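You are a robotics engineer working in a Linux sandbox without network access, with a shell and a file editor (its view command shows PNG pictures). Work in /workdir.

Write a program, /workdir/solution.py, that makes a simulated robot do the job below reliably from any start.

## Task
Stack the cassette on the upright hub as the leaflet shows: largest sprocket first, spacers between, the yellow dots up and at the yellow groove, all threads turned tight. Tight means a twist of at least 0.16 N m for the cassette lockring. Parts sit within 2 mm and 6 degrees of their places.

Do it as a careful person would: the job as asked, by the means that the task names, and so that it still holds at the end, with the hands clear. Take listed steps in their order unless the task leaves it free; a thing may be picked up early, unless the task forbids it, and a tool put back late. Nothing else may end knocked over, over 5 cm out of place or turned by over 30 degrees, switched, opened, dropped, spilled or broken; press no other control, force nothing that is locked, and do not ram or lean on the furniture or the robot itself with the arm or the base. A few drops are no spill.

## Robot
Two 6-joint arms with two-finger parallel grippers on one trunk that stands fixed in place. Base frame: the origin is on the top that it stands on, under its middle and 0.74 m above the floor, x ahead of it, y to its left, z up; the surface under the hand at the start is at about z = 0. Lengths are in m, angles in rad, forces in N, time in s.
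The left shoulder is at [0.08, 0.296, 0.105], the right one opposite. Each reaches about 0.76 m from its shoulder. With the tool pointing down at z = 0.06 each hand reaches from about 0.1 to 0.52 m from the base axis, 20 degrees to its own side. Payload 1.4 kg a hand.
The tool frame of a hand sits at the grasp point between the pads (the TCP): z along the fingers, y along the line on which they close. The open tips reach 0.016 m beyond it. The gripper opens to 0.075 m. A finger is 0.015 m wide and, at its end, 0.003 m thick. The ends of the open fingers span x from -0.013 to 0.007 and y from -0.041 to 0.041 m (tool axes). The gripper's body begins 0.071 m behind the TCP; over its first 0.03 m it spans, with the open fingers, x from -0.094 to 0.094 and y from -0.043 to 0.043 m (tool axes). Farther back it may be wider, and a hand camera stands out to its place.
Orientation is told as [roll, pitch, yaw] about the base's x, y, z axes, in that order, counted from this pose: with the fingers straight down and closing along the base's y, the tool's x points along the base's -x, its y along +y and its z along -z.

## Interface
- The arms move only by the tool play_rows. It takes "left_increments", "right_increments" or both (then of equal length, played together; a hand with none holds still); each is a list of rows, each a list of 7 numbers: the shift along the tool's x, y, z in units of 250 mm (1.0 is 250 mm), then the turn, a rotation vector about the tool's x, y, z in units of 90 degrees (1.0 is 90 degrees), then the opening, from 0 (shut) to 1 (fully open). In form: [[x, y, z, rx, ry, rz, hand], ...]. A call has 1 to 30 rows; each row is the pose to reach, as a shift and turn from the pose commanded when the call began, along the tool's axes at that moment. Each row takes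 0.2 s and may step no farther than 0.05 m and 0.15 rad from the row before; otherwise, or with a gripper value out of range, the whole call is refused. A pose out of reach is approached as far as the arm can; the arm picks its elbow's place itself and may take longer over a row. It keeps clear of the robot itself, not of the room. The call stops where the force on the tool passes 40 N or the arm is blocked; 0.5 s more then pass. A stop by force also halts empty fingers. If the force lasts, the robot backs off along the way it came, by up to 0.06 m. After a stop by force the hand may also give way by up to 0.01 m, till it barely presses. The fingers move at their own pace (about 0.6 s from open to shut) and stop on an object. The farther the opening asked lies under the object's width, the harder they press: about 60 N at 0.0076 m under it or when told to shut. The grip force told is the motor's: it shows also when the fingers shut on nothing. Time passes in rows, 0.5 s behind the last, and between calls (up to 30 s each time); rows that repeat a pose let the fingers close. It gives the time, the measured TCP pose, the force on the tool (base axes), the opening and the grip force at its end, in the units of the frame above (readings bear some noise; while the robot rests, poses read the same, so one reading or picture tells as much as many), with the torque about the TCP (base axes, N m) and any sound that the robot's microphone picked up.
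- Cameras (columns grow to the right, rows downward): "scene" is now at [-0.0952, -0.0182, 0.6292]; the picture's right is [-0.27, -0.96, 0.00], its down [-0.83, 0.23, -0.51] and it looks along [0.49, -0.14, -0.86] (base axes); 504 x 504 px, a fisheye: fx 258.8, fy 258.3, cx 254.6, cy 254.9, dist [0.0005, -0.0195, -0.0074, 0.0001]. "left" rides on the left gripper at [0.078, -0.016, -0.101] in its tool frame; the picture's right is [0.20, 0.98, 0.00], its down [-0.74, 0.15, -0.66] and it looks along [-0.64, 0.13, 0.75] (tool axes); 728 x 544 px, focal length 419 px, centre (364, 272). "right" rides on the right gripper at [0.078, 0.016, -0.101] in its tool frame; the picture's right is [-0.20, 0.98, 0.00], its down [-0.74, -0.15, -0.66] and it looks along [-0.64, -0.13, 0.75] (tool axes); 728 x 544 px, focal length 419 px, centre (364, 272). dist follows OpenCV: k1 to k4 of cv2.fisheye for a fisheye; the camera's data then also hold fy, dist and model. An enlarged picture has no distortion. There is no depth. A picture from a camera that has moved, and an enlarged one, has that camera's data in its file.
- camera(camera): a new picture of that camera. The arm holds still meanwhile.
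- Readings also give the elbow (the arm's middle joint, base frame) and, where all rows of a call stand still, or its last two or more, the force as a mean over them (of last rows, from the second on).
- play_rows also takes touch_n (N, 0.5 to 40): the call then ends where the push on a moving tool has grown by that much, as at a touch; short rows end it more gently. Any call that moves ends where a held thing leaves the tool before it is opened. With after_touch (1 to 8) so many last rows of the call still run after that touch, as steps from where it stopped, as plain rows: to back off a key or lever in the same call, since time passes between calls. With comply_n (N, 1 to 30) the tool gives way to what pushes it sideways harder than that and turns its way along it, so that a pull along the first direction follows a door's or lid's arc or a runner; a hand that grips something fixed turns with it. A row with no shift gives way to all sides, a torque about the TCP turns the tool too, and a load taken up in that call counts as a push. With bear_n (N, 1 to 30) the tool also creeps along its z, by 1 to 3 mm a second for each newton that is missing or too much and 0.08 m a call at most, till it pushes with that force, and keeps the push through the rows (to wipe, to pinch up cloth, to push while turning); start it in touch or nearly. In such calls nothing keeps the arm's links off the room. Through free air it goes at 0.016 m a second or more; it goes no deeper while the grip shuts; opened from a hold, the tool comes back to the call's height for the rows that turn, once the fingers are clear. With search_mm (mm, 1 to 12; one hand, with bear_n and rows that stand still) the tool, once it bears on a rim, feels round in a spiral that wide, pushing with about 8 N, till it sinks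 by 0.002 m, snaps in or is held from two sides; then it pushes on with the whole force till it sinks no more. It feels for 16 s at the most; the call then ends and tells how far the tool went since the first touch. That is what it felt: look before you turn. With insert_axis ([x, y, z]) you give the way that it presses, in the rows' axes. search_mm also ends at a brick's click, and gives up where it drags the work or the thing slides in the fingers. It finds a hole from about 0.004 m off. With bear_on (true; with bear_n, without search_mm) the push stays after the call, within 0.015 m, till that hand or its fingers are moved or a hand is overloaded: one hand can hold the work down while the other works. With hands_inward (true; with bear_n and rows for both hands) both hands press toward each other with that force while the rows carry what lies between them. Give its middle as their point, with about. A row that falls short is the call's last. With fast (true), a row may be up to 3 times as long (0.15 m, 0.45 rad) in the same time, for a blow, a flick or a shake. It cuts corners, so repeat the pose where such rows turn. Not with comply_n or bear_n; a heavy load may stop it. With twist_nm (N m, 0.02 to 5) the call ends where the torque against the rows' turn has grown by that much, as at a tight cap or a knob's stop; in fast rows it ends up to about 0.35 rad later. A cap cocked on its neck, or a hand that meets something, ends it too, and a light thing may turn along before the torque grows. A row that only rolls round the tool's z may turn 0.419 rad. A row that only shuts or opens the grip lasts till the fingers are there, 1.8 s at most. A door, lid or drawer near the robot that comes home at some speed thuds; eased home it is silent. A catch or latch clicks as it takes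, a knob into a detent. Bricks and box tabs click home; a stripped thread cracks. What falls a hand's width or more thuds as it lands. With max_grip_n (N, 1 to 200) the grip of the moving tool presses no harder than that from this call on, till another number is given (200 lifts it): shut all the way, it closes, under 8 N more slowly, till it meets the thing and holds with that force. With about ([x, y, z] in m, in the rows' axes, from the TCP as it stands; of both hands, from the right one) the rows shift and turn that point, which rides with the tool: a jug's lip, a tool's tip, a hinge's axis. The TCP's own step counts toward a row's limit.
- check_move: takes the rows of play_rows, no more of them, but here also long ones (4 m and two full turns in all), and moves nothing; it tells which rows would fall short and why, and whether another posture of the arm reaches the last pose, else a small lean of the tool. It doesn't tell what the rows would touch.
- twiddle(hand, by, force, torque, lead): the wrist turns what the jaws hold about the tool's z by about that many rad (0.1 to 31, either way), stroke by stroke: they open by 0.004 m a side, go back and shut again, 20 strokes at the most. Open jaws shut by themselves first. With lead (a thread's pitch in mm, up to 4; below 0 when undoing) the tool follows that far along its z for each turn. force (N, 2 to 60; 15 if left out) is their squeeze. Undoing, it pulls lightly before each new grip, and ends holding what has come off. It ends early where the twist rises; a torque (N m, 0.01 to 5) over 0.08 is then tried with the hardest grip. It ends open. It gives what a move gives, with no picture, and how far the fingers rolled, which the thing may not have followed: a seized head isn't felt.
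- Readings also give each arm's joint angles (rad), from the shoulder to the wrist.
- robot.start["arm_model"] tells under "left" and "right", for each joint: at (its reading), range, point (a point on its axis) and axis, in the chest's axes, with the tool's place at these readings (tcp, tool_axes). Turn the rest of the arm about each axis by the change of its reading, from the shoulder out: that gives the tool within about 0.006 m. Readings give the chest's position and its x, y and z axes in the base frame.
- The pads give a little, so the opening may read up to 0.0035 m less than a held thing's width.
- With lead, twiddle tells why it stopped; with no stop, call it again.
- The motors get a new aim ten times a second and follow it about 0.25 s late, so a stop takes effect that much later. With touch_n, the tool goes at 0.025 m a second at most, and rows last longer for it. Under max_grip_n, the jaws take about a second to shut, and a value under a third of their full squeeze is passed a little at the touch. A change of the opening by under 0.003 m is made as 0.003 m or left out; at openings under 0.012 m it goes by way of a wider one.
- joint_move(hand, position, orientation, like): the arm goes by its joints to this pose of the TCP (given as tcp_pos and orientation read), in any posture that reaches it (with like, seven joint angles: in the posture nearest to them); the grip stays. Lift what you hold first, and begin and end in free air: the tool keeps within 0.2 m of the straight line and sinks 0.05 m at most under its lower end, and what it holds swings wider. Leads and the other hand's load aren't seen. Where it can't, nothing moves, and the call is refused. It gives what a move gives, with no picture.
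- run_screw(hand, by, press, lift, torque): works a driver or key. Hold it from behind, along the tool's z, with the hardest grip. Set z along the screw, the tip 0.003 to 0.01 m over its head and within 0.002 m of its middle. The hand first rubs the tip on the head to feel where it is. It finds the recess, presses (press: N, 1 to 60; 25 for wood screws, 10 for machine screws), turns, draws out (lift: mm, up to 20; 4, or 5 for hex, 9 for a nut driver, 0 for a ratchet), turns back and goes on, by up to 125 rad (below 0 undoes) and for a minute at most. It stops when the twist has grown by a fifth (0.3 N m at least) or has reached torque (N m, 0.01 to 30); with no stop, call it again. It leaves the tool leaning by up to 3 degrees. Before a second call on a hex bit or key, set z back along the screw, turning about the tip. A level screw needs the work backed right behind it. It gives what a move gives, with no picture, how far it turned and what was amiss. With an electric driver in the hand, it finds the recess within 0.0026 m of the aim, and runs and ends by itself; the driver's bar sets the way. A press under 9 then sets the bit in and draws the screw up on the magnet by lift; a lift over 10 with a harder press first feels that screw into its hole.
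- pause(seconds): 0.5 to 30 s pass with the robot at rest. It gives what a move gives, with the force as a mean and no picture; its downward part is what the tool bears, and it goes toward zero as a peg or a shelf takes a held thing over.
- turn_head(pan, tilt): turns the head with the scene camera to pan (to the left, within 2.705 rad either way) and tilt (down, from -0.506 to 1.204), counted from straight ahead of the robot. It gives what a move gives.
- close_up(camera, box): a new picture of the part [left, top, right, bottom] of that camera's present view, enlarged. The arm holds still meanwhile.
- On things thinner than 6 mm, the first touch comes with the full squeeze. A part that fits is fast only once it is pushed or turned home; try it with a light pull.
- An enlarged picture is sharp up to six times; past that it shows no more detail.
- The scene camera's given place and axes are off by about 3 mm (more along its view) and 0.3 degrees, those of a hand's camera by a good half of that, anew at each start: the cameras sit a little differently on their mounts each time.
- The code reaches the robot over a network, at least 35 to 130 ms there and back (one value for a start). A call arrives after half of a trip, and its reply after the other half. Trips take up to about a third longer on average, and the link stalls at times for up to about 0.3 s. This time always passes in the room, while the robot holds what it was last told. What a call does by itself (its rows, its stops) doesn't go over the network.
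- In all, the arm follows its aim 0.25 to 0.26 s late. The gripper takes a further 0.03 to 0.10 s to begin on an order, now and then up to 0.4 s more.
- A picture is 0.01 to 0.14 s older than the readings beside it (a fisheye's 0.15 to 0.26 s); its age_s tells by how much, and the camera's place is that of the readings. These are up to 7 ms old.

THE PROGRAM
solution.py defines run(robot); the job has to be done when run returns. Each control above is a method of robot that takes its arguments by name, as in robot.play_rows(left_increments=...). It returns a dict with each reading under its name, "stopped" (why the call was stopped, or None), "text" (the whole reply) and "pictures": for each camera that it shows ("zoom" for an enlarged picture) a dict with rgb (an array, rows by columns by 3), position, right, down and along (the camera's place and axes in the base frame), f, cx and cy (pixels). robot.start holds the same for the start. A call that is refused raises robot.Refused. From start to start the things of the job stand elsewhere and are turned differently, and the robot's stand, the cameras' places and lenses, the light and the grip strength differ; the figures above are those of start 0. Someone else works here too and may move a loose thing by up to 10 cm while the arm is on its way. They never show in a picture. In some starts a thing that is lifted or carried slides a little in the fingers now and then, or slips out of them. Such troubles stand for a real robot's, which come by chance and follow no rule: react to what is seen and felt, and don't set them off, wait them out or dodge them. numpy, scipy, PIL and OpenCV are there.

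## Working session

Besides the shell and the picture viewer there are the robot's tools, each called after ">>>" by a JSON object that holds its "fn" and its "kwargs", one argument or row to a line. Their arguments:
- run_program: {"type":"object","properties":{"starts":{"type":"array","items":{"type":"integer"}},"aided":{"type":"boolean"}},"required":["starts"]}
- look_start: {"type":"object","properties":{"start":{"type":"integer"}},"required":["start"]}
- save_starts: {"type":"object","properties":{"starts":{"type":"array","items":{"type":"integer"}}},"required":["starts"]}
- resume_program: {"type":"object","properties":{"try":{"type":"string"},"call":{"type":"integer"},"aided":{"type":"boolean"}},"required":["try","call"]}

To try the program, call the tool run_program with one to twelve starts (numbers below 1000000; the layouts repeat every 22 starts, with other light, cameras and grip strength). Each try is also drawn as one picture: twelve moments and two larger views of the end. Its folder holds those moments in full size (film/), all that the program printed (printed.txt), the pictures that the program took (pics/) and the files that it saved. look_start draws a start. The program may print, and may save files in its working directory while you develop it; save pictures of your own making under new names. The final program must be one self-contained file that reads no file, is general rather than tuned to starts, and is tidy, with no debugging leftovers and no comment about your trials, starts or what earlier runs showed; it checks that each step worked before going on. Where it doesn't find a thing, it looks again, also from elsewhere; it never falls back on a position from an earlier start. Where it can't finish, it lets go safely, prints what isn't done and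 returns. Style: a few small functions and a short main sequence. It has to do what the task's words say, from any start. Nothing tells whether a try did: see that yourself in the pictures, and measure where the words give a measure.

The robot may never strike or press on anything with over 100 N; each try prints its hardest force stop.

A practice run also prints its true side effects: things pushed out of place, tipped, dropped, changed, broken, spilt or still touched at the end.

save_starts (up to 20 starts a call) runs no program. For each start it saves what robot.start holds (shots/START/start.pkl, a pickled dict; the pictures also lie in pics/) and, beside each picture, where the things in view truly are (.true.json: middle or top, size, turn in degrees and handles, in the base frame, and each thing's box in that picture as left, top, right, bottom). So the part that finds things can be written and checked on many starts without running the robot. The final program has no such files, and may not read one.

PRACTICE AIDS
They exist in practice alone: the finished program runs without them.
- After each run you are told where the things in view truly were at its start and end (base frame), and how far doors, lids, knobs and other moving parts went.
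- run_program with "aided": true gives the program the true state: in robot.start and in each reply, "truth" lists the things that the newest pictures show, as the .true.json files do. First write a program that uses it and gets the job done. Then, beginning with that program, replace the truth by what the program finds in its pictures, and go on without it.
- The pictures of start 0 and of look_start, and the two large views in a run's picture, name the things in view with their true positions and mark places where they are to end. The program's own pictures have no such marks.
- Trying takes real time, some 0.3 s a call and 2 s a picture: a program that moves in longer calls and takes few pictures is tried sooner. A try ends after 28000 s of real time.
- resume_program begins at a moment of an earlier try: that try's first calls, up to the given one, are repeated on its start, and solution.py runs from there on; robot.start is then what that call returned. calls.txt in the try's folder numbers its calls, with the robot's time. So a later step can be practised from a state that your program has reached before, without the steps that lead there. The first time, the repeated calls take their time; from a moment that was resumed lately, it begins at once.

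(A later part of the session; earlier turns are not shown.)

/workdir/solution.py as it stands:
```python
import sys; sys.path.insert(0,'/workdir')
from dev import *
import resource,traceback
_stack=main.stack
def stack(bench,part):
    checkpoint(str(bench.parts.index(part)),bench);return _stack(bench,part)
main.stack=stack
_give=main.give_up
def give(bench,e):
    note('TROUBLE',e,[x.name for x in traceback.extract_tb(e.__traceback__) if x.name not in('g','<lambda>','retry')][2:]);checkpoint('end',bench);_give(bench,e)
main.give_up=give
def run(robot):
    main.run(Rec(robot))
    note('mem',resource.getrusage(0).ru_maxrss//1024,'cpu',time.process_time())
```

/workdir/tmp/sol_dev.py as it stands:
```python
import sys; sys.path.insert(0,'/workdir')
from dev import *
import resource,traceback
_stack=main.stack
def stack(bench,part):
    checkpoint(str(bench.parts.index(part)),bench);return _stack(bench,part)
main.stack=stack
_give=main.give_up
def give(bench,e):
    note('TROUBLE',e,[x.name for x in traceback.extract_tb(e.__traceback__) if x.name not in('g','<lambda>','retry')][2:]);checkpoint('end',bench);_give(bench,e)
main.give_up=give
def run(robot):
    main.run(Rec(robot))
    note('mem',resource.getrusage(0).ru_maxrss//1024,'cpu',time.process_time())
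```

```bash
cd /workdir && cat src/d_models.py src/e_survey.py src/f_bench.py src/g_plan.py
```

```text
# ---------------------------------------------------------------- the things' shapes
# A model lists (tint, edges); edges(eye) gives points, directions and normals that point away from the tint.

TEETH = (36, 32, 28, 24, 21, 18, 16, 14, 12, 11)
PLATE, SPACER, COLLAR, DOT_RADIUS = 0.0016, 0.00235, 0.0018, 0.0205
SHOULDER, HUB_HEIGHT = -0.0376, 0.162
SLOT_PITCH, RACK_FLOOR = 0.0383, 0.012
RACK_HALF, BOARD_HALF = (0.13, 0.065), (0.115, 0.175)
# Places on the board, from its middle: x points from the sprockets' row to the spacers.
SPROCKET_PEGS = {14: (-0.071, 0.132, 0.025), 12: (-0.071, 0.042, 0.025), 11: (-0.071, -0.043, 0.025)}
LOCKRING_PEG = (-0.071, -0.128, 0.028)
SPACER_PEGS = [(0.011, 0.108 - 0.072 * i, 0.0272) for i in range(4)] + [(0.081, 0.144 - 0.072 * i, 0.0272) for i in range(5)]


def tip_radius(teeth):
    return 0.00635 / np.sin(np.pi / teeth) + 0.0019


def polar(radius, angle):
    return np.stack([radius * np.cos(angle), radius * np.sin(angle), 0 * angle], -1)


def circle(radius, count, inward=False):
    out = polar(1, np.arange(count) * 2 * np.pi / count)
    return radius * out, -out if inward else out


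def polygon(corners):
    points, along, _ = lines([(a, b, Z) for a, b in zip(corners, np.roll(corners, -1, 0))], 0.0015)(None)
    return points, np.cross(along, Z)


def toothed_rim(teeth):
    tip, corners = tip_radius(teeth), []
    for angle in np.pi / 2 + np.arange(teeth) * 2 * np.pi / teeth:
        corners += [*apply(turn(Z, angle), np.array([(tip, -0.00165, 0), (tip, 0.00165, 0)]))]
        gullet = (tip - 0.0019) * X + polar(0.00395, np.radians(np.linspace(242, 118, 7)))
        corners += [*apply(turn(Z, angle + np.pi / teeth), gullet)]
    return polygon(corners)


def splined_bore():
    angles = np.radians(np.add.outer(40 * np.arange(9), (-4, 4, 16, 24))).ravel()
    return polar(np.tile((0.0165, 0.0165, 0.0176, 0.0176), 9), angles), polar(-1, angles)


def lines(segments, step=0.001):
    rows = []
    for a, b, out in np.array(segments, float).reshape(-1, 3, 3):
        count = max(1, int(norm(b - a) / step))
        rows += [(a + (b - a) * (i + 0.5) / count, unit(b - a), out) for i in range(count)]
    edges = tuple(np.array(rows).reshape(-1, 3, 3).swapaxes(0, 1))
    return lambda eye: edges


def wall(loop, top, bottom, hide=False):
    """The outline of an upright wall along a loop; with hide, only where it faces away from the eye."""
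    points, out = loop

    def edges(eye):
        facing = ((eye - points) * out).sum(1) > 0
        heights = np.where(facing == (eye[2] > top), bottom, top)
        keep = ~(facing & hide)
        return (points + np.outer(heights, Z))[keep], np.cross(Z, out)[keep], out[keep]
    return edges


def plate(loop, half):
    """The edges of a plate's face, and those of its other face where they show."""
    points, out = loop

    def edges(eye):
        facing, face = ((eye - points) * out).sum(1) > 0, np.sign(eye[2]) * half * Z
        normals = np.r_[out, out[facing]]
        return np.r_[points + face, points[facing] - face], np.cross(Z, normals), normals
    return edges


def bevelled(loop, height, bevel):
    points, out = loop

    def edges(eye):
        beyond = ((eye - points) * out).sum(1) < height - eye[2]
        return points + height * Z - bevel * np.where(beyond[:, None], out, Z), np.cross(Z, out), out
    return edges


def placed(model, T):
    def move(edges):
        def moved_edges(eye):
            points, along, out = edges(apply(inv(T), eye[None])[0])
            return apply(T, points), along @ T[:3, :3].T, out @ T[:3, :3].T
        return moved_edges
    return [(name, move(edges)) for name, edges in model]


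def beside_hub(model, top):
    """Without the edges that the hub hides, which stands that far out of the part."""
    def trimmed(edges):
        def shown_edges(eye):
            points, along, out = edges(eye)
            sight = points[:, None] + (eye - points)[:, None] * np.linspace(0.2, 1, 5)[:, None] * top / eye[2]
            keep = norm(sight[..., :2], axis=-1).min(1) > 0.0178
            return points[keep], along[keep], out[keep]
        return shown_edges
    return [(name, trimmed(edges)) for name, edges in model] if top > 0.002 else model


def sprocket_model(teeth, up=np.zeros(3)):
    """x points to the yellow dot, z out of the dot's face. Standing in the rack, only the side that is up shows."""
    def shown(points, out, outside=0.0):
        keep = (points @ up > -0.01) & (norm(points, axis=1) > outside)
        return points[keep], out[keep]

    if teeth == 11:
        edges = [plate(shown(*toothed_rim(teeth), 0.021), PLATE / 2), wall(splined_bore(), COLLAR, COLLAR),
                 wall(circle(0.0203, 50), COLLAR, COLLAR)]
    else:
        edges = [plate(shown(*loop), PLATE / 2) for loop in (toothed_rim(teeth), splined_bore())]
    return [("any", outline) for outline in edges] + dot_model(teeth)


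def dot_model(teeth):
    place, size = {11: (0.0187, 0.0015), 12: (0.0193, 0.0017)}.get(teeth, (DOT_RADIUS, 0.00225))
    return placed([("dot", wall(circle(size, 16), 0, 0))], pose([place, 0, COLLAR if teeth == 11 else PLATE / 2]))


def spacer_model():
    return [("blue", wall(circle(0.0205, 90), SPACER / 2, -SPACER / 2)),
            ("blue", wall(circle(0.0178, 70, True), SPACER / 2, -SPACER / 2, True))]


def lockring_model():
    """Its frame lies in the middle of its knurled head."""
    knurl = polygon(polar(np.tile((0.02, 0.0192), 48), np.arange(96) * np.pi / 48))
    return [("red", wall(knurl, 0.002, -0.002)), ("red", wall(circle(0.0115, 60, True), 0.0017, -0.002, True))]


def cap_model():
    """The hub's frame lies in the middle of its top, with x toward the yellow groove."""
    return [("light", bevelled(circle(0.00955, 60), -0.001, 0.00047)),
            ("light", bevelled(circle(0.00595, 40, True), -0.001, 0.00047))]


def hub_model(bare=0.036):
    """The hub's top and that much of its splines."""
    def flanks(eye):
        out = polar(1, np.arctan2(eye[1], eye[0]) + np.arccos(0.01722 / norm(eye[:2])) * np.array([1, -1]))
        return lines([(0.01722 * u - 0.004 * Z, 0.01722 * u - min(bare, 0.02) * Z, u) for u in out])(eye)

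    def rim(eye):
        points, along, out = wall(circle(0.01497, 80, True), 0, 0)(eye)
        far = ((eye - points) * out).sum(1) > 0
        return points[far], along[far], out[far]

    def groove(eye):
        sides = [s for s in (1, -1) if s * eye[1] < 0.4 * norm(eye[:2])]
        return lines([((0.01605, s * 0.00262, -0.001), (0.01605, s * 0.00262, 0.002 - bare), s * Y) for s in sides])(eye)

    return cap_model() + [("light", rim)] + [("yellow", groove), ("any", flanks)] * (bare > 0.008)


def finger_model(width):
    segments = []
    for s in (1, -1):
        y = s * width / 2
        segments += [((0.006, y + s * 0.00276, 0.013), (0.006, y + s * 0.0058, -0.004), s * Y),
                     ((-0.00537, y, 0.0149), (-0.01793, y, 0.001), Z - X), ((0.002, y, 0.01492), (-0.006, y, 0.01492), Z)]
        segments += [((0.006, y + s * 0.0003, 0.0142), (0.006, y + s * 0.0024, 0.0142), Z)] * 3
    return [("dark", lines(segments, 0.0007))]


class Part:
    """A sprocket, a spacer or the lockring. seat is the height of its middle in the hub's frame once it is stacked."""

    def __init__(self, name, model, radius, seat, teeth=0, peg=None):
        self.name, self.model, self.radius, self.seat, self.teeth = name, model, radius, seat, teeth
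        self.mark = dot_model(teeth) if teeth else model
        self.peg = None if peg is None else pose(peg) @ turn(Z, np.pi * (teeth > 0))
        self.threaded, self.rolled = seat > 0, 0.0

    def fits(self, width):
        """Whether fingers that read this width hold the part."""
        return 0.0003 < width < 0.003 if self.peg is None else abs(width + 0.0012 - 2 * self.radius) < 0.003

    def disc(self, T):
        return Solid(T, [0, 0, PLATE / 2], self.radius)

    def balls(self):
        rings = np.arange(self.radius - 0.007, 0.01, -0.022)
        return np.array([(*point, 0.01) for r in rings for point in circle(r, int(r / 0.0035) + 2)[0]])


def cassette():
    """The parts in the order in which they go on the hub."""
    parts = []
    for i, teeth in enumerate(TEETH):
        bottom = SHOULDER + i * (PLATE + SPACER)
        if i:
            parts.append(Part(f"spacer {i}", spacer_model(), 0.0205, bottom - SPACER / 2, peg=SPACER_PEGS[i - 1]))
        parts.append(Part(f"the {teeth} tooth sprocket", sprocket_model(teeth), tip_radius(teeth), bottom + PLATE / 2,
                          teeth, SPROCKET_PEGS.get(teeth)))
    return parts + [Part("the lockring", lockring_model(), 0.02, 0.004, peg=LOCKRING_PEG)]


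# ---------------------------------------------------------------- the bench, seen from the head

CELL = 0.004
GROUND = np.stack(np.meshgrid(np.arange(-0.12, 0.76, CELL), np.arange(-1.04, 0.72, CELL), 0, indexing="ij"), -1)[:, :, 0]


def colours(view, height):
    """Maps of the bench at that height: where it shows mat, wood, paper and yellow."""
    spots = view.pixels(GROUND + height * Z)
    rgb = sample(view.smooth, spots) * view.shows(spots)[..., None]
    total = rgb.sum(-1) + 0.02
    red, green, blue = np.moveaxis(rgb, -1, 0) / total
    mat = green - red > 0.035
    return {"mat": mat, "wood": (red - green > 0.03) & (red - green < 0.2) & (green - blue > 0.045),
            "paper": (total > 1.7 * np.median(total[mat])) & (abs(red - blue) < 0.09) & ~mat,
            "yellow": (np.minimum(red, green) - blue) * total}


def find_plank(wood, half, open_end=0.0):
    """The pose of the wooden rectangle with these half sizes, and how well it fits.

    That much of its far end may be hidden."""
    span = np.arange(-60, 61) * CELL
    spots = np.stack(np.meshgrid(span, span, 0, indexing="ij"), -1)[:, :, 0]
    found = []
    for angle in np.radians(np.arange(-50, 50, 1.5)):
        local = apply(turn(Z, -angle), spots)
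        out = (abs(local[..., :2]) - half).max(-1)
        shown = local[..., 0] < half[0] - open_end if open_end else True
        border = shown * np.clip(-out / CELL * 2, -1, 1) * (abs(out) < 0.014)
        pattern = border / abs(border).sum() + 0.5 * (out < 0) / (out < 0).sum()
        score = cv2.filter2D(wood.astype(np.float32), -1, pattern.astype(np.float32), borderType=cv2.BORDER_CONSTANT)
        best = np.unravel_index(score.argmax(), score.shape)
        found.append((pose(GROUND[best]) @ turn(Z, angle), score[best]))
    return max(found, key=lambda candidate: candidate[1])


def yellow_spots(view, count=8):
    """Places where the hub may stand: thin yellow marks at the height of its groove."""
    yellow = colours(view, HUB_HEIGHT - 0.018)["yellow"]
    ridge = ndimage.gaussian_filter(yellow, 1) - ndimage.maximum_filter(ndimage.minimum_filter(yellow, 4), 8)
    ridge[(ridge < ndimage.maximum_filter(ridge, 9)) | (GROUND[..., 0] < 0.12)] = -1
    return GROUND.reshape(-1, 3)[np.argsort(-ridge.ravel())[:count]] + (0.016, 0, HUB_HEIGHT)


class Clutter:
    """Whatever else stands on the bench: leaflets that lean back, and things up to a hand's width high."""

    def __init__(self, view, known):
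        low = colours(view, 0.05)
        other = ~low["mat"] & ~low["wood"] & (GROUND[..., 0] > 0.2)
        paper = colours(view, 0)["paper"] & (GROUND[..., 0] > 0.2)
        eye = view.place[:3, 3]
        for mask, level_of_map in ((other, 0.05), (paper, 0)):
            heights = (np.arange(0, 0.19, 0.015) - level_of_map) / (eye[2] - level_of_map)
            spots = GROUND[mask] + level_of_map * Z
            sight = spots[:, None] + heights[:, None] * (eye - spots)[:, None]
            sight = np.concatenate([sight, np.full(sight.shape[:2] + (1,), 0.02)], -1)
            mask[mask] = np.min([solid.gap(sight) for solid in known], 0) > 0
        paper = ndimage.binary_opening(paper, iterations=2)
        behind = np.cumsum(np.maximum.accumulate(paper), 0) * CELL
        height = np.maximum(0.11 * ndimage.binary_opening(other, iterations=2), np.minimum(1.9 * behind, 0.28))
        filled = height[::2, ::2, None] > np.arange(0.004, 0.45, 2 * CELL)
        self.distance = ndimage.distance_transform_edt(~filled) * 2 * CELL - CELL

    def gap(self, balls):
        cells = np.moveaxis((balls[..., :3] - GROUND[0, 0] - 0.004 * Z) / (2 * CELL), -1, 0)
        return (ndimage.map_coordinates(self.distance, cells, order=1, mode="nearest") - balls[..., 3]).min(-1)


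class Bench:
    """Where the things are and how far the work has got."""

    def __init__(self, robot):
        self.robot = robot
        self.hub = self.rack = self.board = self.clutter = self.picture = None
        self.parts = cassette()
        self.racked, self.stacked = [part for part in self.parts if part.peg is None], []
        self.arms = left, right = Arm(robot, "left", self.obstacles), Arm(robot, "right", self.obstacles)
        left.other, right.other = right, left

    def slot(self, part):
        """The pose that a sprocket has in the rack with its dot at the top."""
        place = [(3 - TEETH.index(part.teeth)) * SLOT_PITCH, 0, RACK_FLOOR + part.radius - 0.0003]
        return self.rack @ pose(place) @ turn(Y, -np.pi / 2)

    def note_racked(self, part, T):
        """Takes the rack's place and a sprocket's roll from that sprocket's pose."""
        part.rolled = -np.arctan2(T[2, 1], T[2, 0])
        self.rack = turn(Z, np.arctan2(-T[1, 2], -T[0, 2]))
        self.rack = moved(self.rack, T[:3, 3] - self.slot(part)[:3, 3])

    def things(self):
        solids = [("hub", post(self.hub[:3, 3], 0.0175, 0, HUB_HEIGHT)),
                  ("flange", post(self.hub[:3, 3], 0.035, 0, HUB_HEIGHT + SHOULDER - 0.006)),
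                  ("foot", Solid(lifted(self.hub, -HUB_HEIGHT), [0.055, 0.055, 0.01])),
                  ("rack", Solid(self.rack, [*RACK_HALF, 0.028])), ("board", Solid(self.board, [*BOARD_HALF, 0.03]))]
        solids += [(part.name, part.disc(self.slot(part))) for part in self.racked]
        return solids + [("hub", part.disc(lifted(self.hub, part.seat))) for part in self.stacked if part.teeth]

    def obstacles(self):
        room = [("room", Solid(pose(place), [9, 9, 9])) for place in (-9 * Z, 9.7 * X, 9.82 * Y)]
        if self.clutter is None:
            return room + [("unknown", Solid(pose(0.63 * X), [0.5, 9, 0.18]))]
        return room + [("clutter", self.clutter)] + self.things()

    def hub_model(self):
        """What shows of the hub, with the topmost sprocket on it."""
        top = [part for part in self.stacked if part.teeth][-1:]
        rims = [placed(beside_hub(part.model[:1], -part.seat), pose(part.seat * Z))[0] for part in top]
        return hub_model(-self.stacked[-1].seat - SPACER / 2 if top else 0.036) + rims

    def look(self, point=None, size=None):
        """A picture from the head, enlarged to a square of that size round the point."""
        if point is None:
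            self.picture = self.robot.camera(camera="scene")["pictures"]["scene"]
            return View(self.picture)
        return View(enlarge(self.robot, "scene", self.picture, camera_pose(self.picture), point, size))

    def find_hub(self, view):
        for spot in yellow_spots(view):
            close, model = self.look(spot, 0.19), hub_model()
            fit = close.fit(model, close.slide(model, pose(spot) @ turn(Z, np.pi), 0.025), [0.01] * 3 + [0.001] * 3)
            fit = close.fit(model, close.at_height(fit.place, HUB_HEIGHT), [0.01, 0.01, 0.0001, 0.001, 0.001, 0.003])
            if fit.share > 0.55:
                return fit.place
        return None

    def survey(self):
        """Finds hub, rack and board, turning the head if need be."""
        self.arms[0].park()
        self.arms[1].park(OUT_OF_SIGHT)
        for pan in (-0.3, -0.8, 0.2):
            self.robot.turn_head(pan=pan, tilt=1.0)
            self.robot.pause(seconds=0.5)
            view = self.look()
            wood = colours(view, 0.012)["wood"]
            (rack, rack_match), (board, board_match) = find_plank(wood, RACK_HALF, 0.06), find_plank(wood, BOARD_HALF)
            self.hub = self.find_hub(view) if self.hub is None else self.hub
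            self.rack, self.board = rack if rack_match > 0.6 else self.rack, board if board_match > 0.6 else self.board
            if not any(thing is None for thing in (self.hub, self.rack, self.board)):
                self.clutter = Clutter(view, [solid for _, solid in self.things()])
                return
        raise Trouble("hub, rack and board were not all found")


# ---------------------------------------------------------------- choosing grips (tool poses in a part's frame)

ENOUGH_ROOM, LEAST_ROOM, WORTHLESS = 0.02, 0.005, -0.2
PINCH_DEPTH, PINCH_OPENING = 0.014, 0.02
STEP = np.radians(5)
ANGLES, SKEWS, SLOT_LEANS = STEP * np.arange(-26, 27), 3 * STEP * np.arange(-7, 8), (0, 0.12, -0.12)
LEANS, AROUND = np.radians([-25, -20, -15, -10, 7.5, 10, 15, 20, 25, 30, 35, 40, 45]), np.radians(np.arange(-180, 180, 10))
STROKE = np.radians(np.arange(0, 140, 10))
HOVER, HIGH_HOVER = 0.024, 0.04


def least_room(arm, poses, width, near):
    return np.minimum(arm.room(arm.inverse(np.array(poses)), width, [near]).min(0), ENOUGH_ROOM)


def worth(room):
    return room + 30 * np.minimum(room - LEAST_ROOM, 0)


def best(values):
    return np.unravel_index(values.argmax(), values.shape)


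def pinch(part, angle, skew, side):
    """A grip on a sprocket's faces; the hand comes from angle, and the tips lie skew farther round the rim."""
    back, across = polar(1, angle), np.multiply.outer(side, Z)
    axes = np.stack([np.cross(back, across), across, -back], -1)
    return pose(polar(part.radius - PINCH_DEPTH, angle + skew) + 0.016 * back, axes)


def drawn_back(part, grip):
    """The pose in which the fingers of a pinch have just left the sprocket."""
    way = unit((grip @ pose(0.016 * Z))[..., :3, 3] * (1, 1, 0))
    corner = apply(grip, np.array([(0.007, 0, 0.016), (-0.005, 0, 0.016), (-0.02, 0, 0), (-0.04, 0, -0.025)]))
    ahead = (corner * way[..., None, :]).sum(-1)
    inside = np.maximum((part.radius + 0.012) ** 2 - (corner**2).sum(-1) + ahead**2, 0)
    return moved(grip, way * (np.sqrt(inside) - ahead * (inside > 0)).max(-1)[..., None])


def out_of_slot(part, lean, share=1.0):
    """Lifts a sprocket, in its slot's axes, by that share of the way out; leaning it lets the wrist reach higher."""
    bottom = -part.radius * X
    return pose(bottom + np.multiply.outer(share, 0.021 * X)) @ turn(Y, lean * np.square(share)) @ pose(-bottom)


def room_to_lift(arm, part, slot, grips):
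    """For each of the leans."""
    return np.array([least_room(arm, [slot @ out_of_slot(part, lean) @ grips], PLATE, part.name) - 0.03 * abs(lean)
                     for lean in SLOT_LEANS])


def pinch_rooms(bench, arm, part):
    """All pinches (by skew, side and angle) and the room that they leave in the slot, on the way out and at the hub."""
    skew, side, angle = np.meshgrid(SKEWS, (1, -1), ANGLES, indexing="ij")
    grips, slot, low = pinch(part, angle, skew, side), bench.slot(part), lifted(bench.hub, part.seat + 0.005)
    away = drawn_back(part, grips)
    in_slot = least_room(arm, [slot @ grips, slot @ away], PINCH_OPENING, part.name)
    at_hub = least_room(arm, [lifted(bench.hub, HIGH_HOVER) @ grips, low @ grips, low @ away], 0.006, "hub")
    return grips, in_slot, np.minimum(in_slot, room_to_lift(arm, part, slot, grips).max(0)), at_hub


def plan_pinch(bench, part):
    """The next thing to do with a sprocket in the rack: an arm, a pinch in the slot's axes and a turn.

    With no turn the sprocket goes to the hub. Else it has to be turned in its slot first, since no
    hand can both take it out and put it on with the dot at the groove."""
    rooms = [(arm, *pinch_rooms(bench, arm, part)) for arm in bench.arms]
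    rolls = np.subtract.outer(ANGLES, ANGLES) - part.rolled
    effort = np.where(abs(rolls) > STEP / 2, 0.005 + 0.003 * abs(rolls), 0) + 0.003 * SKEWS[:, None, None, None] ** 2
    ways = []
    for arm, grips, _, out, at_hub in rooms:
        value = worth(np.minimum(out[..., :, None], at_hub[..., None, :])) - effort
        ways.append((value.max(), arm, grips[best(value)[:3]], rolls[best(value)[2:]]))
    value, arm, grip, needed = max(ways, key=lambda way: way[0])
    if value < WORTHLESS:
        raise Trouble(f"no hand can take {part.name} from the rack to the hub")
    return (arm, grip, 0) if abs(needed) <= STEP / 2 else plan_roll(part, rooms, needed)


def plan_roll(part, rooms, needed):
    strokes = []
    for (arm, grips, in_slot, _, _), steps in itertools.product(rooms, range(1, int(abs(needed) / STEP) + 2)):
        room = np.lib.stride_tricks.sliding_window_view(in_slot, steps + 1, -1).min(-1)
        angle = min(steps * STEP, abs(needed))
        value = worth(room) - 0.001 * SKEWS[:, None, None] ** 2 + 0.03 * angle / abs(needed)
        skew, side, first = best(value)
        strokes.append((value.max(), arm, grips[skew, side, first + steps * (needed < 0)], np.sign(needed) * angle))
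    value, arm, grip, angle = max(strokes, key=lambda stroke: stroke[0])
    if value < WORTHLESS:
        raise Trouble(f"no hand can turn {part.name} in its slot")
    return arm, grip, angle


def edge_grip(angle, lean, below):
    """A grip across a flat part's rim with the fingers' lower corners, which reach that far below its middle."""
    lean = np.asarray(lean, float)
    inward = np.clip(below / np.tan(2 * lean), 0, 0.004)
    touch = np.stack([np.where(lean > 0, 0.006, -0.004) - below * np.sin(lean) - inward * np.cos(lean), 0 * lean,
                      0.015 - below * np.cos(lean) + inward * np.sin(lean)], -1)
    return turn(Z, angle) @ turn(Y, -lean) @ DOWN @ pose(-touch)


def edge_grips(part):
    """By lean and angle: across two teeth of a sprocket, or beside the rib that carries a ring."""
    below = 0.0025 if part.seat < -0.006 else 0.002
    if not part.teeth:
        return edge_grip(AROUND[part.threaded | (abs(np.sin(AROUND)) < 0.9)], LEANS[:, None], below)
    tips = polar(part.radius, np.pi / 2 + np.arange(part.teeth) * 2 * np.pi / part.teeth)
    steps = [step for step in range(part.teeth) if abs(step - part.teeth / 2) <= 1]
    first, second = np.tile(tips, (len(steps), 1)), np.concatenate([np.roll(tips, step, 0) for step in steps])
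    x, y, _ = (first - second).T
    return pose((first + second) / 2) @ edge_grip(np.arctan2(-x, y), LEANS[:, None], below)


def wide_enough(part):
    return 2 * part.radius + 0.008


def room_at_hub(bench, arm, part, grips):
    return least_room(arm, [lifted(bench.hub, height) @ grips for height in (HOVER + 0.006, part.seat)], wide_enough(part), "hub")


def free_turn(rooms):
    """From the room at each of the clockwise steps of STROKE: how far the hand can go."""
    return STROKE[np.cumprod(np.array(rooms[1:]) > 0.01, 0).sum(0)]


def plan_edge_grip(bench, part):
    """An arm, its grip at the board, and how far a ring is best turned on the way to the hub."""
    grips, peg = edge_grips(part), bench.board @ part.peg
    turns = turn(Z, [0] if part.teeth else AROUND)
    ways = []
    for arm in bench.arms:
        at_peg = least_room(arm, [lifted(peg, height) @ grips for height in (0, 0.015, 0.03)], wide_enough(part), "board")
        at_hub = room_at_hub(bench, arm, part, turns[:, None, None] @ grips)
        value = worth(np.minimum(at_peg, at_hub)) + 0.2 * (at_peg + at_hub) - 0.03 * abs(LEANS[:, None] - 0.44)
        value -= 0.001 * sum(norm(arm.inverse(T @ grips)[..., 4:], axis=-1) for T in (peg, bench.hub @ turns[:, None, None]))
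        if part.threaded:
            value += 0.02 * np.sqrt(free_turn([np.roll(at_hub, k, 0) for k in range(len(STROKE))]))
        elif part.teeth:
            value -= 0.5 * norm((grips @ pose(0.012 * Z))[..., :2, 3], axis=-1)
        else:
            value -= 0.01 * grips[..., 0, 1] ** 8
        ways.append((value.max(), arm, grips[best(value)[1:]], turns[best(value)[0]]))
    value, arm, grip, turned = max(ways, key=lambda way: way[0])
    if value < WORTHLESS:
        raise Trouble(f"no hand can take {part.name} from the board to the hub")
    return arm, grip, turned
```

```bash
cd /workdir && cat src/h_rack.py src/i_hub.py
```

```text
# ---------------------------------------------------------------- calibrating an arm

def direction(arm, point, aside, elevation):
    """From the point up toward the arm's shoulder, turned aside by that angle."""
    x, y, _ = arm.base - point
    return polar(np.cos(elevation), np.arctan2(y, x) + aside) + np.sin(elevation) * Z


def fitted_error(arm, hub, sightings):
    def misses(error):
        tools = [links(arm.base + error[6:], q + error[:6])[-1] for q, _, _ in sightings]
        return np.concatenate([weight @ untwist(inv(tool @ seen) @ hub) for tool, (_, seen, weight) in zip(tools, sightings)]
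                              + [error / ERROR_SPREAD])
    return optimize.least_squares(misses, arm.error, x_scale=ERROR_SPREAD, loss="soft_l1").x


def calibrate(bench, arm):
    """Finds the arm's errors from three looks at the hub, so that it has the hub where the head sees it."""
    middle, sightings = bench.hub[:3, 3] - 0.01 * Z, []
    for aside, elevation in ((0, 0.9), (0.9, 0.6), (-0.9, 0.6), (0, 0.5), (0.5, 1.0), (-0.5, 1.0)):
        arm.travel(arm.vantage(middle, direction(arm, middle, aside, elevation), 0.17))
        view = arm.look(middle, 0.09 if sightings else 0.14)
        fit = view.find(cap_model(), hub_model(), bench.hub, 0.03, [0.008] * 3 + [0.03 if sightings else 0.08] * 3)
        if fit.share > 0.5:
            doubt = inv(fit.firmness) + np.diag(np.square([0.0005] * 3 + [0.012] * 3))
            sightings.append((joints(arm.base, arm.reading), inv(arm.tool) @ fit.place, inv(np.linalg.cholesky(doubt))))
            arm.error = fitted_error(arm, bench.hub, sightings)
        if len(sightings) == 3:
            return
    raise Trouble(f"the {arm.hand} camera does not find the hub")


# ---------------------------------------------------------------- taking a sprocket from the rack

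def by_dot(view, part, T):
    """A sprocket's rim fits as well a tooth farther round; its dot tells which turn is right."""
    turns = T @ turn(Z, np.array([0, 1, -1]) * 2 * np.pi / part.teeth)
    yellow = sample(view.tint("dot"), view.pixels(apply(turns, np.array([(DOT_RADIUS, 0, PLATE / 2)]))))
    return turns[np.argmax(yellow.ravel() - [0, 0.08, 0.08])]


def spot_racked(bench, arm, part, near):
    """The pose of a sprocket in its slot, seen from close to the tool pose near."""
    guess = bench.slot(part) @ turn(Z, part.rolled)
    arm.travel(arm.vantage(guess[:3, 3], bench.rack[:3, :3] @ (-0.5, 0, 1), 0.1 + 1.6 * part.radius, near=near), FULL_OPENING)
    view = arm.look(guess[:3, 3], 2 * part.radius + 0.04)
    fit = view.find(part.mark, sprocket_model(part.teeth, guess[2, :3]), guess, 0.02, [0.006] * 3 + [0.03, 0.03, 0.15])
    if fit.share < 0.48:
        raise Trouble(f"{part.name} is not seen in the rack")
    return by_dot(view, part, fit.place)


def pinch_racked(arm, part, slot, grip):
    """Gives the slot's pose as the hand has felt it."""
    arm.travel(slot @ drawn_back(part, grip), PINCH_OPENING)
    arm.move(slot @ grip, 0.012, rest=1)
    arm.settle(slot @ grip, height=0.0012)
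    arm.grip(0)
    arm.relax()
    if not part.fits(arm.width):
        raise Trouble(f"the fingers have missed {part.name}")
    return arm.tool @ inv(grip)


def roll_in_slot(arm, part, slot, grip, angle):
    """Turns a pinched sprocket just clear of the slot's floor, and lets it stand again."""
    down = slot @ turn(Z, angle)
    arm.follow([*lifted(slot, 0.005) @ turn(Z, np.linspace(0, angle, int(abs(angle) / 0.1) + 2)) @ grip] + [down @ grip] * 2)
    part.rolled += angle
    arm.grip(PINCH_OPENING)
    arm.move(down @ drawn_back(part, grip), 0.012)


def lift_from_slot(bench, arm, part, slot, grip):
    way = slot @ out_of_slot(part, SLOT_LEANS[room_to_lift(arm, part, slot, grip).argmax()], np.arange(6) / 5) @ grip
    try:
        arm.follow(way[1:])
        arm.settle(way[-1], 0.002, 0.002)
    except Trouble:
        arm.move(slot @ grip, 0.005)
        raise
    bench.racked.remove(part)
    arm.take(part, turn(Z, -part.rolled) @ grip, way)


def fetch_racked(bench, part):
    """Gives the arm that holds the sprocket. A hand looks before it grips, and the plan is made anew after each look."""
    seen = {}
    for _ in range(18):
        arm, grip, angle = plan_pinch(bench, part)
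        arm.other.park()
        if arm not in seen:
            seen[arm] = spot_racked(bench, arm, part, bench.slot(part) @ drawn_back(part, grip))
            bench.note_racked(part, seen[arm])
            continue
        bench.note_racked(part, seen[arm])
        slot = pinch_racked(arm, part, seen[arm] @ turn(Z, -part.rolled), grip)
        if not angle:
            lift_from_slot(bench, arm, part, slot, grip)
            return arm
        roll_in_slot(arm, part, slot, grip, angle)
        seen = {}
    raise Trouble(f"{part.name} could not be turned in the rack")


# ---------------------------------------------------------------- taking a part from the board

def spot_flat(arm, part, guess, reach):
    """The pose of a part that lies level; a ring keeps the turn of the guess."""
    view = arm.look(guess[:3, 3], 2 * part.radius + 2 * reach)
    fit = view.find(part.mark, part.model, guess, reach, [reach / 4] * 3 + [0.03, 0.03, 0.06])
    if fit.share < 0.45:
        raise Trouble(f"{part.name} is not seen in its place")
    return level(fit.place) if part.teeth else pose(fit.place[:3, 3], guess[:3, :3])


def fetch_pegged(bench, part):
    """Gives the arm that holds the part."""
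    arm, grip, turned = plan_edge_grip(bench, part)
    arm.other.park()
    peg = bench.board @ part.peg
    arm.travel(lifted(peg, 0.03) @ grip, wide_enough(part))
    seen = spot_flat(arm, part, peg, 0.022)
    bench.board = moved(bench.board, seen[:3, 3] - peg[:3, 3])
    arm.follow([*line(arm.aim, lifted(seen, 0.008) @ grip, 0.01), *line(lifted(seen, 0.008) @ grip, seen @ grip, 0.004)])
    arm.settle(seen @ grip)
    arm.grip(0)
    arm.relax()
    way = lifted(arm.aim, np.arange(6) * 0.006)
    arm.follow(way[1:])
    if not part.fits(arm.width):
        raise Trouble(f"the fingers have missed {part.name}")
    arm.take(part, turned @ grip, way)
    return arm


# ---------------------------------------------------------------- putting a part on the hub

PUSH, ON_RIM, ASTRIDE = 0.006, 0.0006, 0.038


def wiggle(arm, goal, radius, dither, circles):
    """Takes the held part to goal while it circles and turns to and fro, since it sticks under a plain push."""
    share = np.arange(1, 10 * circles + 1) / (10 * circles)
    start, angle = arm.aim @ inv(arm.hold), 2 * np.pi * circles * share
    way = start @ twist(np.outer(np.minimum(share * circles, 1), untwist(inv(start) @ goal)))
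    radii = radius * np.sqrt(abs(np.sin(np.pi * share)))
    arm.follow(way @ pose(polar(radii, angle)) @ turn(Z, dither * np.sin(2 * angle)) @ arm.hold)


def height_over(arm, hub):
    return (inv(hub) @ arm.held)[2, 3]


def lower(arm, hub, height):
    """Takes the held part down the hub's axis, and takes up the soft joints' lag on the way."""
    for above in (0.009, 0.005, 0.002, 0):
        arm.move(arm.lag @ lifted(hub, height + above) @ arm.hold, 0.006, rest=1)


def slip_on(arm, hub, depth):
    """Works the held part down the hub to that depth; gives the height that it got to."""
    height, stuck = 0.003, 0
    lower(arm, hub, height)
    lag = arm.lag
    while height > depth and stuck < (3 if -0.004 > height > depth + 0.006 else 1 + (height > -0.004)):
        wiggle(arm, lag @ lifted(hub, height - PUSH), 0.001 * (1 + stuck), 0.025 + 0.012 * stuck, 1 + stuck)
        before, height = height, height_over(arm, hub)
        stuck = 0 if height < before - 0.002 else stuck + 1
    return height


def find_hub_again(bench, view):
    model = bench.hub_model()
    fit = view.find(model, model, bench.hub, 0.012, [0.004] * 3 + [0.02] * 3)
    if fit.share < 0.28:
        raise Trouble("the hub is not seen")
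    return fit.place


def watchers(bench, idle):
    """Ways to look at the hub: from the head and, if it finds a place for that, from the idle hand."""
    top = bench.hub[:3, 3]
    try:
        idle.travel(idle.vantage(top, direction(idle, top, 0, 0.85), 0.3, 0.35))
        error = bench.hub @ inv(find_hub_again(bench, idle.look(top - 0.02 * Z, 0.17)))
    except Trouble:
        idle.park()
        return [bench.look]

    def look(point, size):
        view = idle.look(point, size)
        return View(view.picture, error @ view.place)
    return [bench.look, look]


def seen_pinch(arm, looks, guess, height_doubt):
    """The hold as the watchers see it; each of them is in doubt about the distance."""
    part, firmness, pull = arm.part, np.diag(np.array([0.01, 0.01, height_doubt, 0.1, 0.1, 0.1]) ** -2), np.zeros(6)
    for look in looks:
        view = look(guess[:3, 3], 2 * part.radius + 0.05)
        fit = view.find(part.model, part.model, guess, 0.012, [0.003] * 3 + [0.05, 0.05, 0.03])
        if fit.share > 0.4:
            depth = np.r_[0.01 * (inv(guess) @ view.place)[:3, 3], 0, 0, 0]
            weight = inv(inv(fit.firmness) + np.outer(depth, depth) + np.diag(np.repeat([0.0003, 0.005], 3) ** 2))
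            firmness, pull = firmness + weight, pull + weight @ untwist(inv(guess) @ by_dot(view, part, fit.place))
    if not pull.any():
        raise Trouble(f"{part.name} is not seen in the hand")
    return inv(guess @ twist(np.linalg.solve(firmness, pull))) @ arm.tool


def put_on_pinched(bench, arm):
    """The hand's own camera sees a pinched sprocket edge on, so the other cameras line it up."""
    part, hub = arm.part, bench.hub
    arm.travel(lifted(hub, HIGH_HOVER) @ arm.hold)
    looks = watchers(bench, arm.other)
    arm.move(arm.lag @ lifted(hub, 0.02) @ arm.hold, rest=2)
    arm.hold = seen_pinch(arm, looks, arm.held, 0.003)
    for _ in range(4):
        height = slip_on(arm, hub, part.seat + 0.005)
        if height < -0.007:
            hold, down = arm.hold, level(arm.held)
            arm.part = None
            arm.follow(lifted(down, np.array([0.002, 0.004, 0.004])) @ hold, 0.012)
            return arm.move(lifted(down, 0.004) @ drawn_back(part, hold), 0.006)
        arm.move(lifted(arm.aim, PUSH / 2), rest=2)
        arm.hold = seen_pinch(arm, looks, lifted(arm.held, ON_RIM - height_over(arm, hub)), 0.0005)
        arm.move(lifted(arm.aim, 0.014), 0.005)
    raise Trouble(f"{part.name} does not go on the hub")


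def line_up(bench, arm):
    """Goes over the hub and looks at it and the held part with the hand's camera; gives the hub's pose."""
    part = arm.part
    arm.travel(lifted(bench.hub, HOVER + 0.006 * part.threaded) @ arm.hold)
    view = arm.look(bench.hub[:3, 3] + 0.008 * Z, 0.11)
    held = view.find(part.mark, part.model, arm.held, 0.005, [0.002] * 3 + [0.04, 0.04, 0.06])
    if held.share < 0.35:
        raise Trouble(f"{part.name} is not seen in the hand")
    unturned = turn(Z, 0 if part.teeth else heading(inv(held.place) @ arm.held))
    arm.hold = inv(held.place @ unturned) @ arm.tool
    return find_hub_again(bench, view)


def feel_rim(arm, hub):
    """The height that the held part reads when it is set down beside the middle, on the hub's rim."""
    lower(arm, moved(hub, 0.004 * X), 0.004)
    arm.move(lifted(arm.aim, -0.003 - PUSH), 0.003, rest=1)
    height = height_over(arm, hub)
    arm.move(lifted(arm.aim, 0.014), 0.005)
    return height


def let_go(arm, rise):
    arm.part = None
    arm.relax()
    arm.grip(min(arm.width + 0.01, FULL_OPENING))
    arm.move(lifted(arm.aim, rise), 0.008)


def put_on_by_edge(bench, arm):
    part, hub = arm.part, line_up(bench, arm)
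    rim = feel_rim(arm, hub) if part.seat > -0.008 else ON_RIM
    on = rim - np.clip(-0.4 * part.seat, 0.0013, 0.0045)
    if slip_on(arm, hub, min(on, rim + part.seat)) > on:
        raise Trouble(f"{part.name} does not go on the hub")
    let_go(arm, 0.012 - part.seat)


def is_seated(bench, part):
    """Whether the head sees the part lie level in its place; its height follows from its being on the hub's axis."""
    guess, model = lifted(bench.hub, part.seat), beside_hub(part.model, -part.seat)
    view = bench.look(guess[:3, 3], 2 * part.radius + 0.05)
    fit = view.find(model, model, guess, 0.008, [0.002] * 3 + [0.03, 0.03, 0.02])
    sight, off = fit.place[:3, 3] - view.place[:3, 3], (fit.place - guess)[:3, 3]
    height = off[2] - sight[2] * (off[:2] @ sight[:2]) / (sight[:2] @ sight[:2])
    return fit.share > 0.35 and height < 0.0025 and fit.place[2, 2] > np.cos(0.09)


def rub_home(bench, part):
    """Rubs a part that hangs on the hub with a fingertip on each side of the hub."""
    grips = edge_grip(*grid(AROUND, LEANS), 0)
    values = np.array([room_at_hub(bench, arm, part, grips) for arm in bench.arms]) + RANDOM.uniform(0, 0.003, len(grips))
    hand, grip = best(values - 0.03 * abs(grips[:, 2, 0] + 0.4))
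    arm = bench.arms[hand]
    arm.hold = grips[grip]
    arm.travel(lifted(bench.hub, HOVER) @ arm.hold, ASTRIDE)
    slip_on(arm, find_hub_again(bench, arm.look(bench.hub[:3, 3], 0.11)), part.seat)
    lift_off(bench, arm)


# ---------------------------------------------------------------- the lockring

ON_THREAD, LEAD, TIGHT = 0.008, 0.00106, 0.35


def stroke(bench, arm, press=0.0):
    """Turns the held lockring clockwise as far as the hand can go; tells whether the twist has stopped it."""
    span = free_turn(room_at_hub(bench, arm, arm.part, turn(Z, -STROKE) @ arm.hold))
    angles = np.linspace(0, span, int(span / 0.05) + 2)[1:]
    way = lifted(arm.aim @ inv(arm.hold), -press - angles * LEAD / (2 * np.pi)) @ turn(Z, -angles)
    reason = arm.play(way @ arm.hold, twist_nm=TIGHT)
    if reason and "torque" not in reason:
        raise Trouble("the hand was held up at the lockring")
    return bool(reason)


def turn_back(arm, hub, hold, height):
    angles = np.linspace(heading(inv(hub) @ arm.aim @ inv(hold)), 0, 20)
    arm.follow(lifted(hub, height) @ turn(Z, angles) @ hold)


def start_thread(bench, arm):
    """Presses the lockring on the hub, gives it a first turn, and pulls to feel whether the thread has taken it."""
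    hub = line_up(bench, arm)
    lower(arm, hub, ON_THREAD + 0.0025)
    wiggle(arm, arm.lag @ lifted(hub, ON_THREAD - 0.004), 0.001, 0, 1)
    if stroke(bench, arm):
        turn_back(arm, hub, arm.hold, ON_THREAD)
        raise Trouble("the lockring jams on its thread")
    low = arm.tool
    arm.move(lifted(arm.aim, (low - arm.aim)[2, 3] + 0.007), 0.003, rest=1)
    if (arm.tool - low)[2, 3] > 0.003:
        raise Trouble("the lockring does not catch its thread")
    arm.move(low, 0.003)


def tighten(bench, arm):
    """Stroke by stroke, till the twist has stopped two in a row."""
    part, hold, stops = arm.part, arm.hold, 0
    ring = pose(arm.held[:3, 3], bench.hub[:3, :3])
    for _ in range(60):
        let_go(arm, 0.003)
        if stops == 2:
            return arm.move(lifted(arm.aim, 0.02), 0.008)
        turn_back(arm, ring, hold, 0.003)
        with contextlib.suppress(Trouble):
            ring = spot_flat(arm, part, ring, 0.008)
            arm.move(ring @ hold, 0.004)
            arm.settle(ring @ hold)
            arm.grip(0)
            arm.relax()
            if part.fits(arm.width):
                arm.part, arm.hold = part, inv(ring) @ arm.tool
                stops = stops + 1 if stroke(bench, arm, 0.001) else 0
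    raise Trouble("the lockring does not get tight")


# ---------------------------------------------------------------- the job

def draw_back(arm):
    arm.part = None
    arm.play([arm.aim] * 2, np.clip(arm.width + 0.012, PINCH_OPENING, FULL_OPENING))
    arm.play(line(arm.aim, arm.aim @ pose(-0.04 * Z), 0.01))


def start_over(bench):
    """Draws the empty hands back, and looks where things are now."""
    for arm in bench.arms:
        draw_back(arm)
    bench.survey()


def lift_off(bench, arm):
    """Takes the held part straight up, if it is at the hub."""
    x, y, z = (inv(bench.hub) @ arm.held)[:3, 3]
    if np.hypot(x, y) < 0.03 and z < HOVER:
        arm.move(lifted(arm.aim, HOVER + PUSH - z), 0.005)
    arm.other.park()


def clear_hands(bench):
    """Parks both arms; one of them may have to wait for the other."""
    with contextlib.suppress(Trouble):
        bench.arms[1].park()
    for arm in bench.arms:
        arm.park()


def stack(bench, part):
    fetch, put_on = (fetch_racked, put_on_pinched) if part.peg is None else (fetch_pegged, start_thread if part.threaded else put_on_by_edge)
    arm = retry(4, lambda: fetch(bench, part), lambda: start_over(bench))
    retry(2 if part.peg is None else 6, lambda: put_on(bench, arm), lambda: lift_off(bench, arm))
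    if part.threaded:
        tighten(bench, arm)
    bench.stacked.append(part)
    for _ in range(4):
        clear_hands(bench)
        if is_seated(bench, part):
            return
        with contextlib.suppress(Trouble):
            rub_home(bench, part)
    bench.stacked.remove(part)
    raise Trouble(f"{part.name} is not in its place on the hub")


def prepare(bench):
    for arm in bench.arms:
        arm.rise()
    bench.survey()
    for arm in bench.arms[::-1]:
        arm.other.park()
        calibrate(bench, arm)


def put_back(bench, arm):
    lift_off(bench, arm)
    arm.travel(arm.way_back[0] @ arm.hold)
    arm.follow(np.repeat(arm.lag @ arm.way_back @ arm.hold, 2, 0))


def give_up(bench, trouble):
    """Puts back what a hand holds, takes the hands away and tells what is missing."""
    for arm in bench.arms:
        with contextlib.suppress(Trouble):
            if arm.part:
                put_back(bench, arm)
        draw_back(arm)
    print(f"Stopped: {trouble}. Not done: {bench.parts[len(bench.stacked)].name} and all that comes after it.")


def run(robot):
    bench = Bench(robot)
    try:
        prepare(bench)
        for part in bench.parts:
            stack(bench, part)
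        print("The cassette is stacked and the lockring is tight.")
    except Trouble as trouble:
        give_up(bench, trouble)
```

```bash
cd /workdir && cat tmp/sol_one.py; nproc; free -m; cat tmp/sum.sh
```

```text
import sys; sys.path.insert(0,'/workdir')
from dev import *
_l=main.lift_from_slot
def lift(*a):
    S.verbose=True
    try: return _l(*a)
    finally: S.verbose=False
main.lift_from_slot=lift
def run(robot):
    robot=Rec(robot);bench=Bench(robot)
    prepare(bench)
    for part in bench.parts[:1]:
        checkpoint(str(bench.parts.index(part)),bench)
        main.stack(bench,part)
2
               total        used        free      shared  buff/cache   available
Mem:            3984         321        2830          13        1068        3663
Swap:              0           0           0
for r in /workdir/runs/$1*; do echo == $(basename $r) $(grep -c STACKED $r/log.txt) stacked; grep -h "STACKED" $r/log.txt | python3 -c "
import sys,re
o=[]
for l in sys.stdin:
    v=re.findall(r'\[([^\]]*)\]',l)
    if len(v)<3: o.append('None');continue
    p=list(map(float,v[1].split()));a=list(map(float,v[2].split()));o.append(f'{p[2]:.1f}/{(a[0]**2+a[1]**2)**.5:.0f}')
print(' '.join(o))"; grep -h "TROUBLE\|mem\|!!\|??" $r/log.txt | cut -c1-160; done
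```

```bash
cd /workdir && cp tmp/sol_one.py solution.py
```

```text
(no output)
```

>>> {"fn": "run_program", "kwargs": {
  "starts": [125]
}}

```text
start 125: the program ran to its end; ended at 226 s after 93 calls; force stops 0; side effects: none; picture: runs/044_start125/film.png
truly, at the start (base frame, m): thirty six tooth sprocket middle [0.35, 0.157, 0.086], turned 108.0 degrees; sprocket spacer middle [0.379, -0.174, 0.027], turned -92.0 degrees; thirty two tooth sprocket middle [0.314, 0.145, 0.078], turned 108.0 degrees; sprocket spacer middle [0.376, -0.246, 0.027], turned -92.0 degrees; twenty eight tooth sprocket middle [0.277, 0.133, 0.07], turned 109.0 degrees; sprocket spacer middle [0.373, -0.318, 0.027], turned -92.0 degrees; twenty four tooth sprocket middle [0.241, 0.121, 0.062], turned 108.0 degrees; sprocket spacer middle [0.371, -0.39, 0.027], turned -92.0 degrees; twenty one tooth sprocket middle [0.204, 0.109, 0.056], turned 108.0 degrees; sprocket spacer middle [0.368, -0.462, 0.027], turned -92.0 degrees; eighteen tooth sprocket middle [0.168, 0.097, 0.05], turned 108.0 degrees; sixteen tooth sprocket middle [0.132, 0.085, 0.046], turned 108.0 degrees; fourteen tooth sprocket middle [0.227, -0.18, 0.025], turned -92.0 degrees; twelve tooth sprocket middle [0.223, -0.27, 0.025], turned -92.0 degrees; sprocket spacer middle [0.299, -0.423, 0.027], turned -92.0 degrees; eleven tooth sprocket middle [0.22, -0.355, 0.026], turned -92.0 degrees
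truly, at the end (base frame, m): thirty six tooth sprocket middle [0.26, -0.035, 0.126], turned -90.0 degrees; sprocket spacer middle [0.379, -0.174, 0.027], turned -92.0 degrees; thirty two tooth sprocket middle [0.314, 0.145, 0.078], turned 109.0 degrees; twenty eight tooth sprocket middle [0.277, 0.133, 0.07], turned 109.0 degrees; twenty four tooth sprocket middle [0.241, 0.121, 0.062], turned 109.0 degrees; twenty one tooth sprocket middle [0.204, 0.108, 0.057], turned 109.0 degrees; eighteen tooth sprocket middle [0.168, 0.096, 0.051], turned 109.0 degrees; sixteen tooth sprocket middle [0.132, 0.084, 0.047], turned 109.0 degrees; fourteen tooth sprocket middle [0.227, -0.18, 0.025], turned -92.0 degrees; twelve tooth sprocket middle [0.223, -0.27, 0.025], turned -92.0 degrees; eleven tooth sprocket middle [0.22, -0.355, 0.026], turned -92.0 degrees; cassette lockring middle [0.217, -0.44, 0.025], turned -92.0 degrees
```

```bash
cd /workdir && bash tmp/sum.sh 044; grep -h "STACKED\|UNSEAT" runs/044*/log.txt; cp tmp/sol_dev.py solution.py; df -h /workdir | tail -1
```

```text
== 044_start125 1 stacked
-0.1/0
[93 226s 168r] STACKED the 36 tooth sprocket [ 0.   0.  -0.1] [-0.1  0.3 -0.3]
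/dev/vda        252G  7.2G   75G   9% /
```

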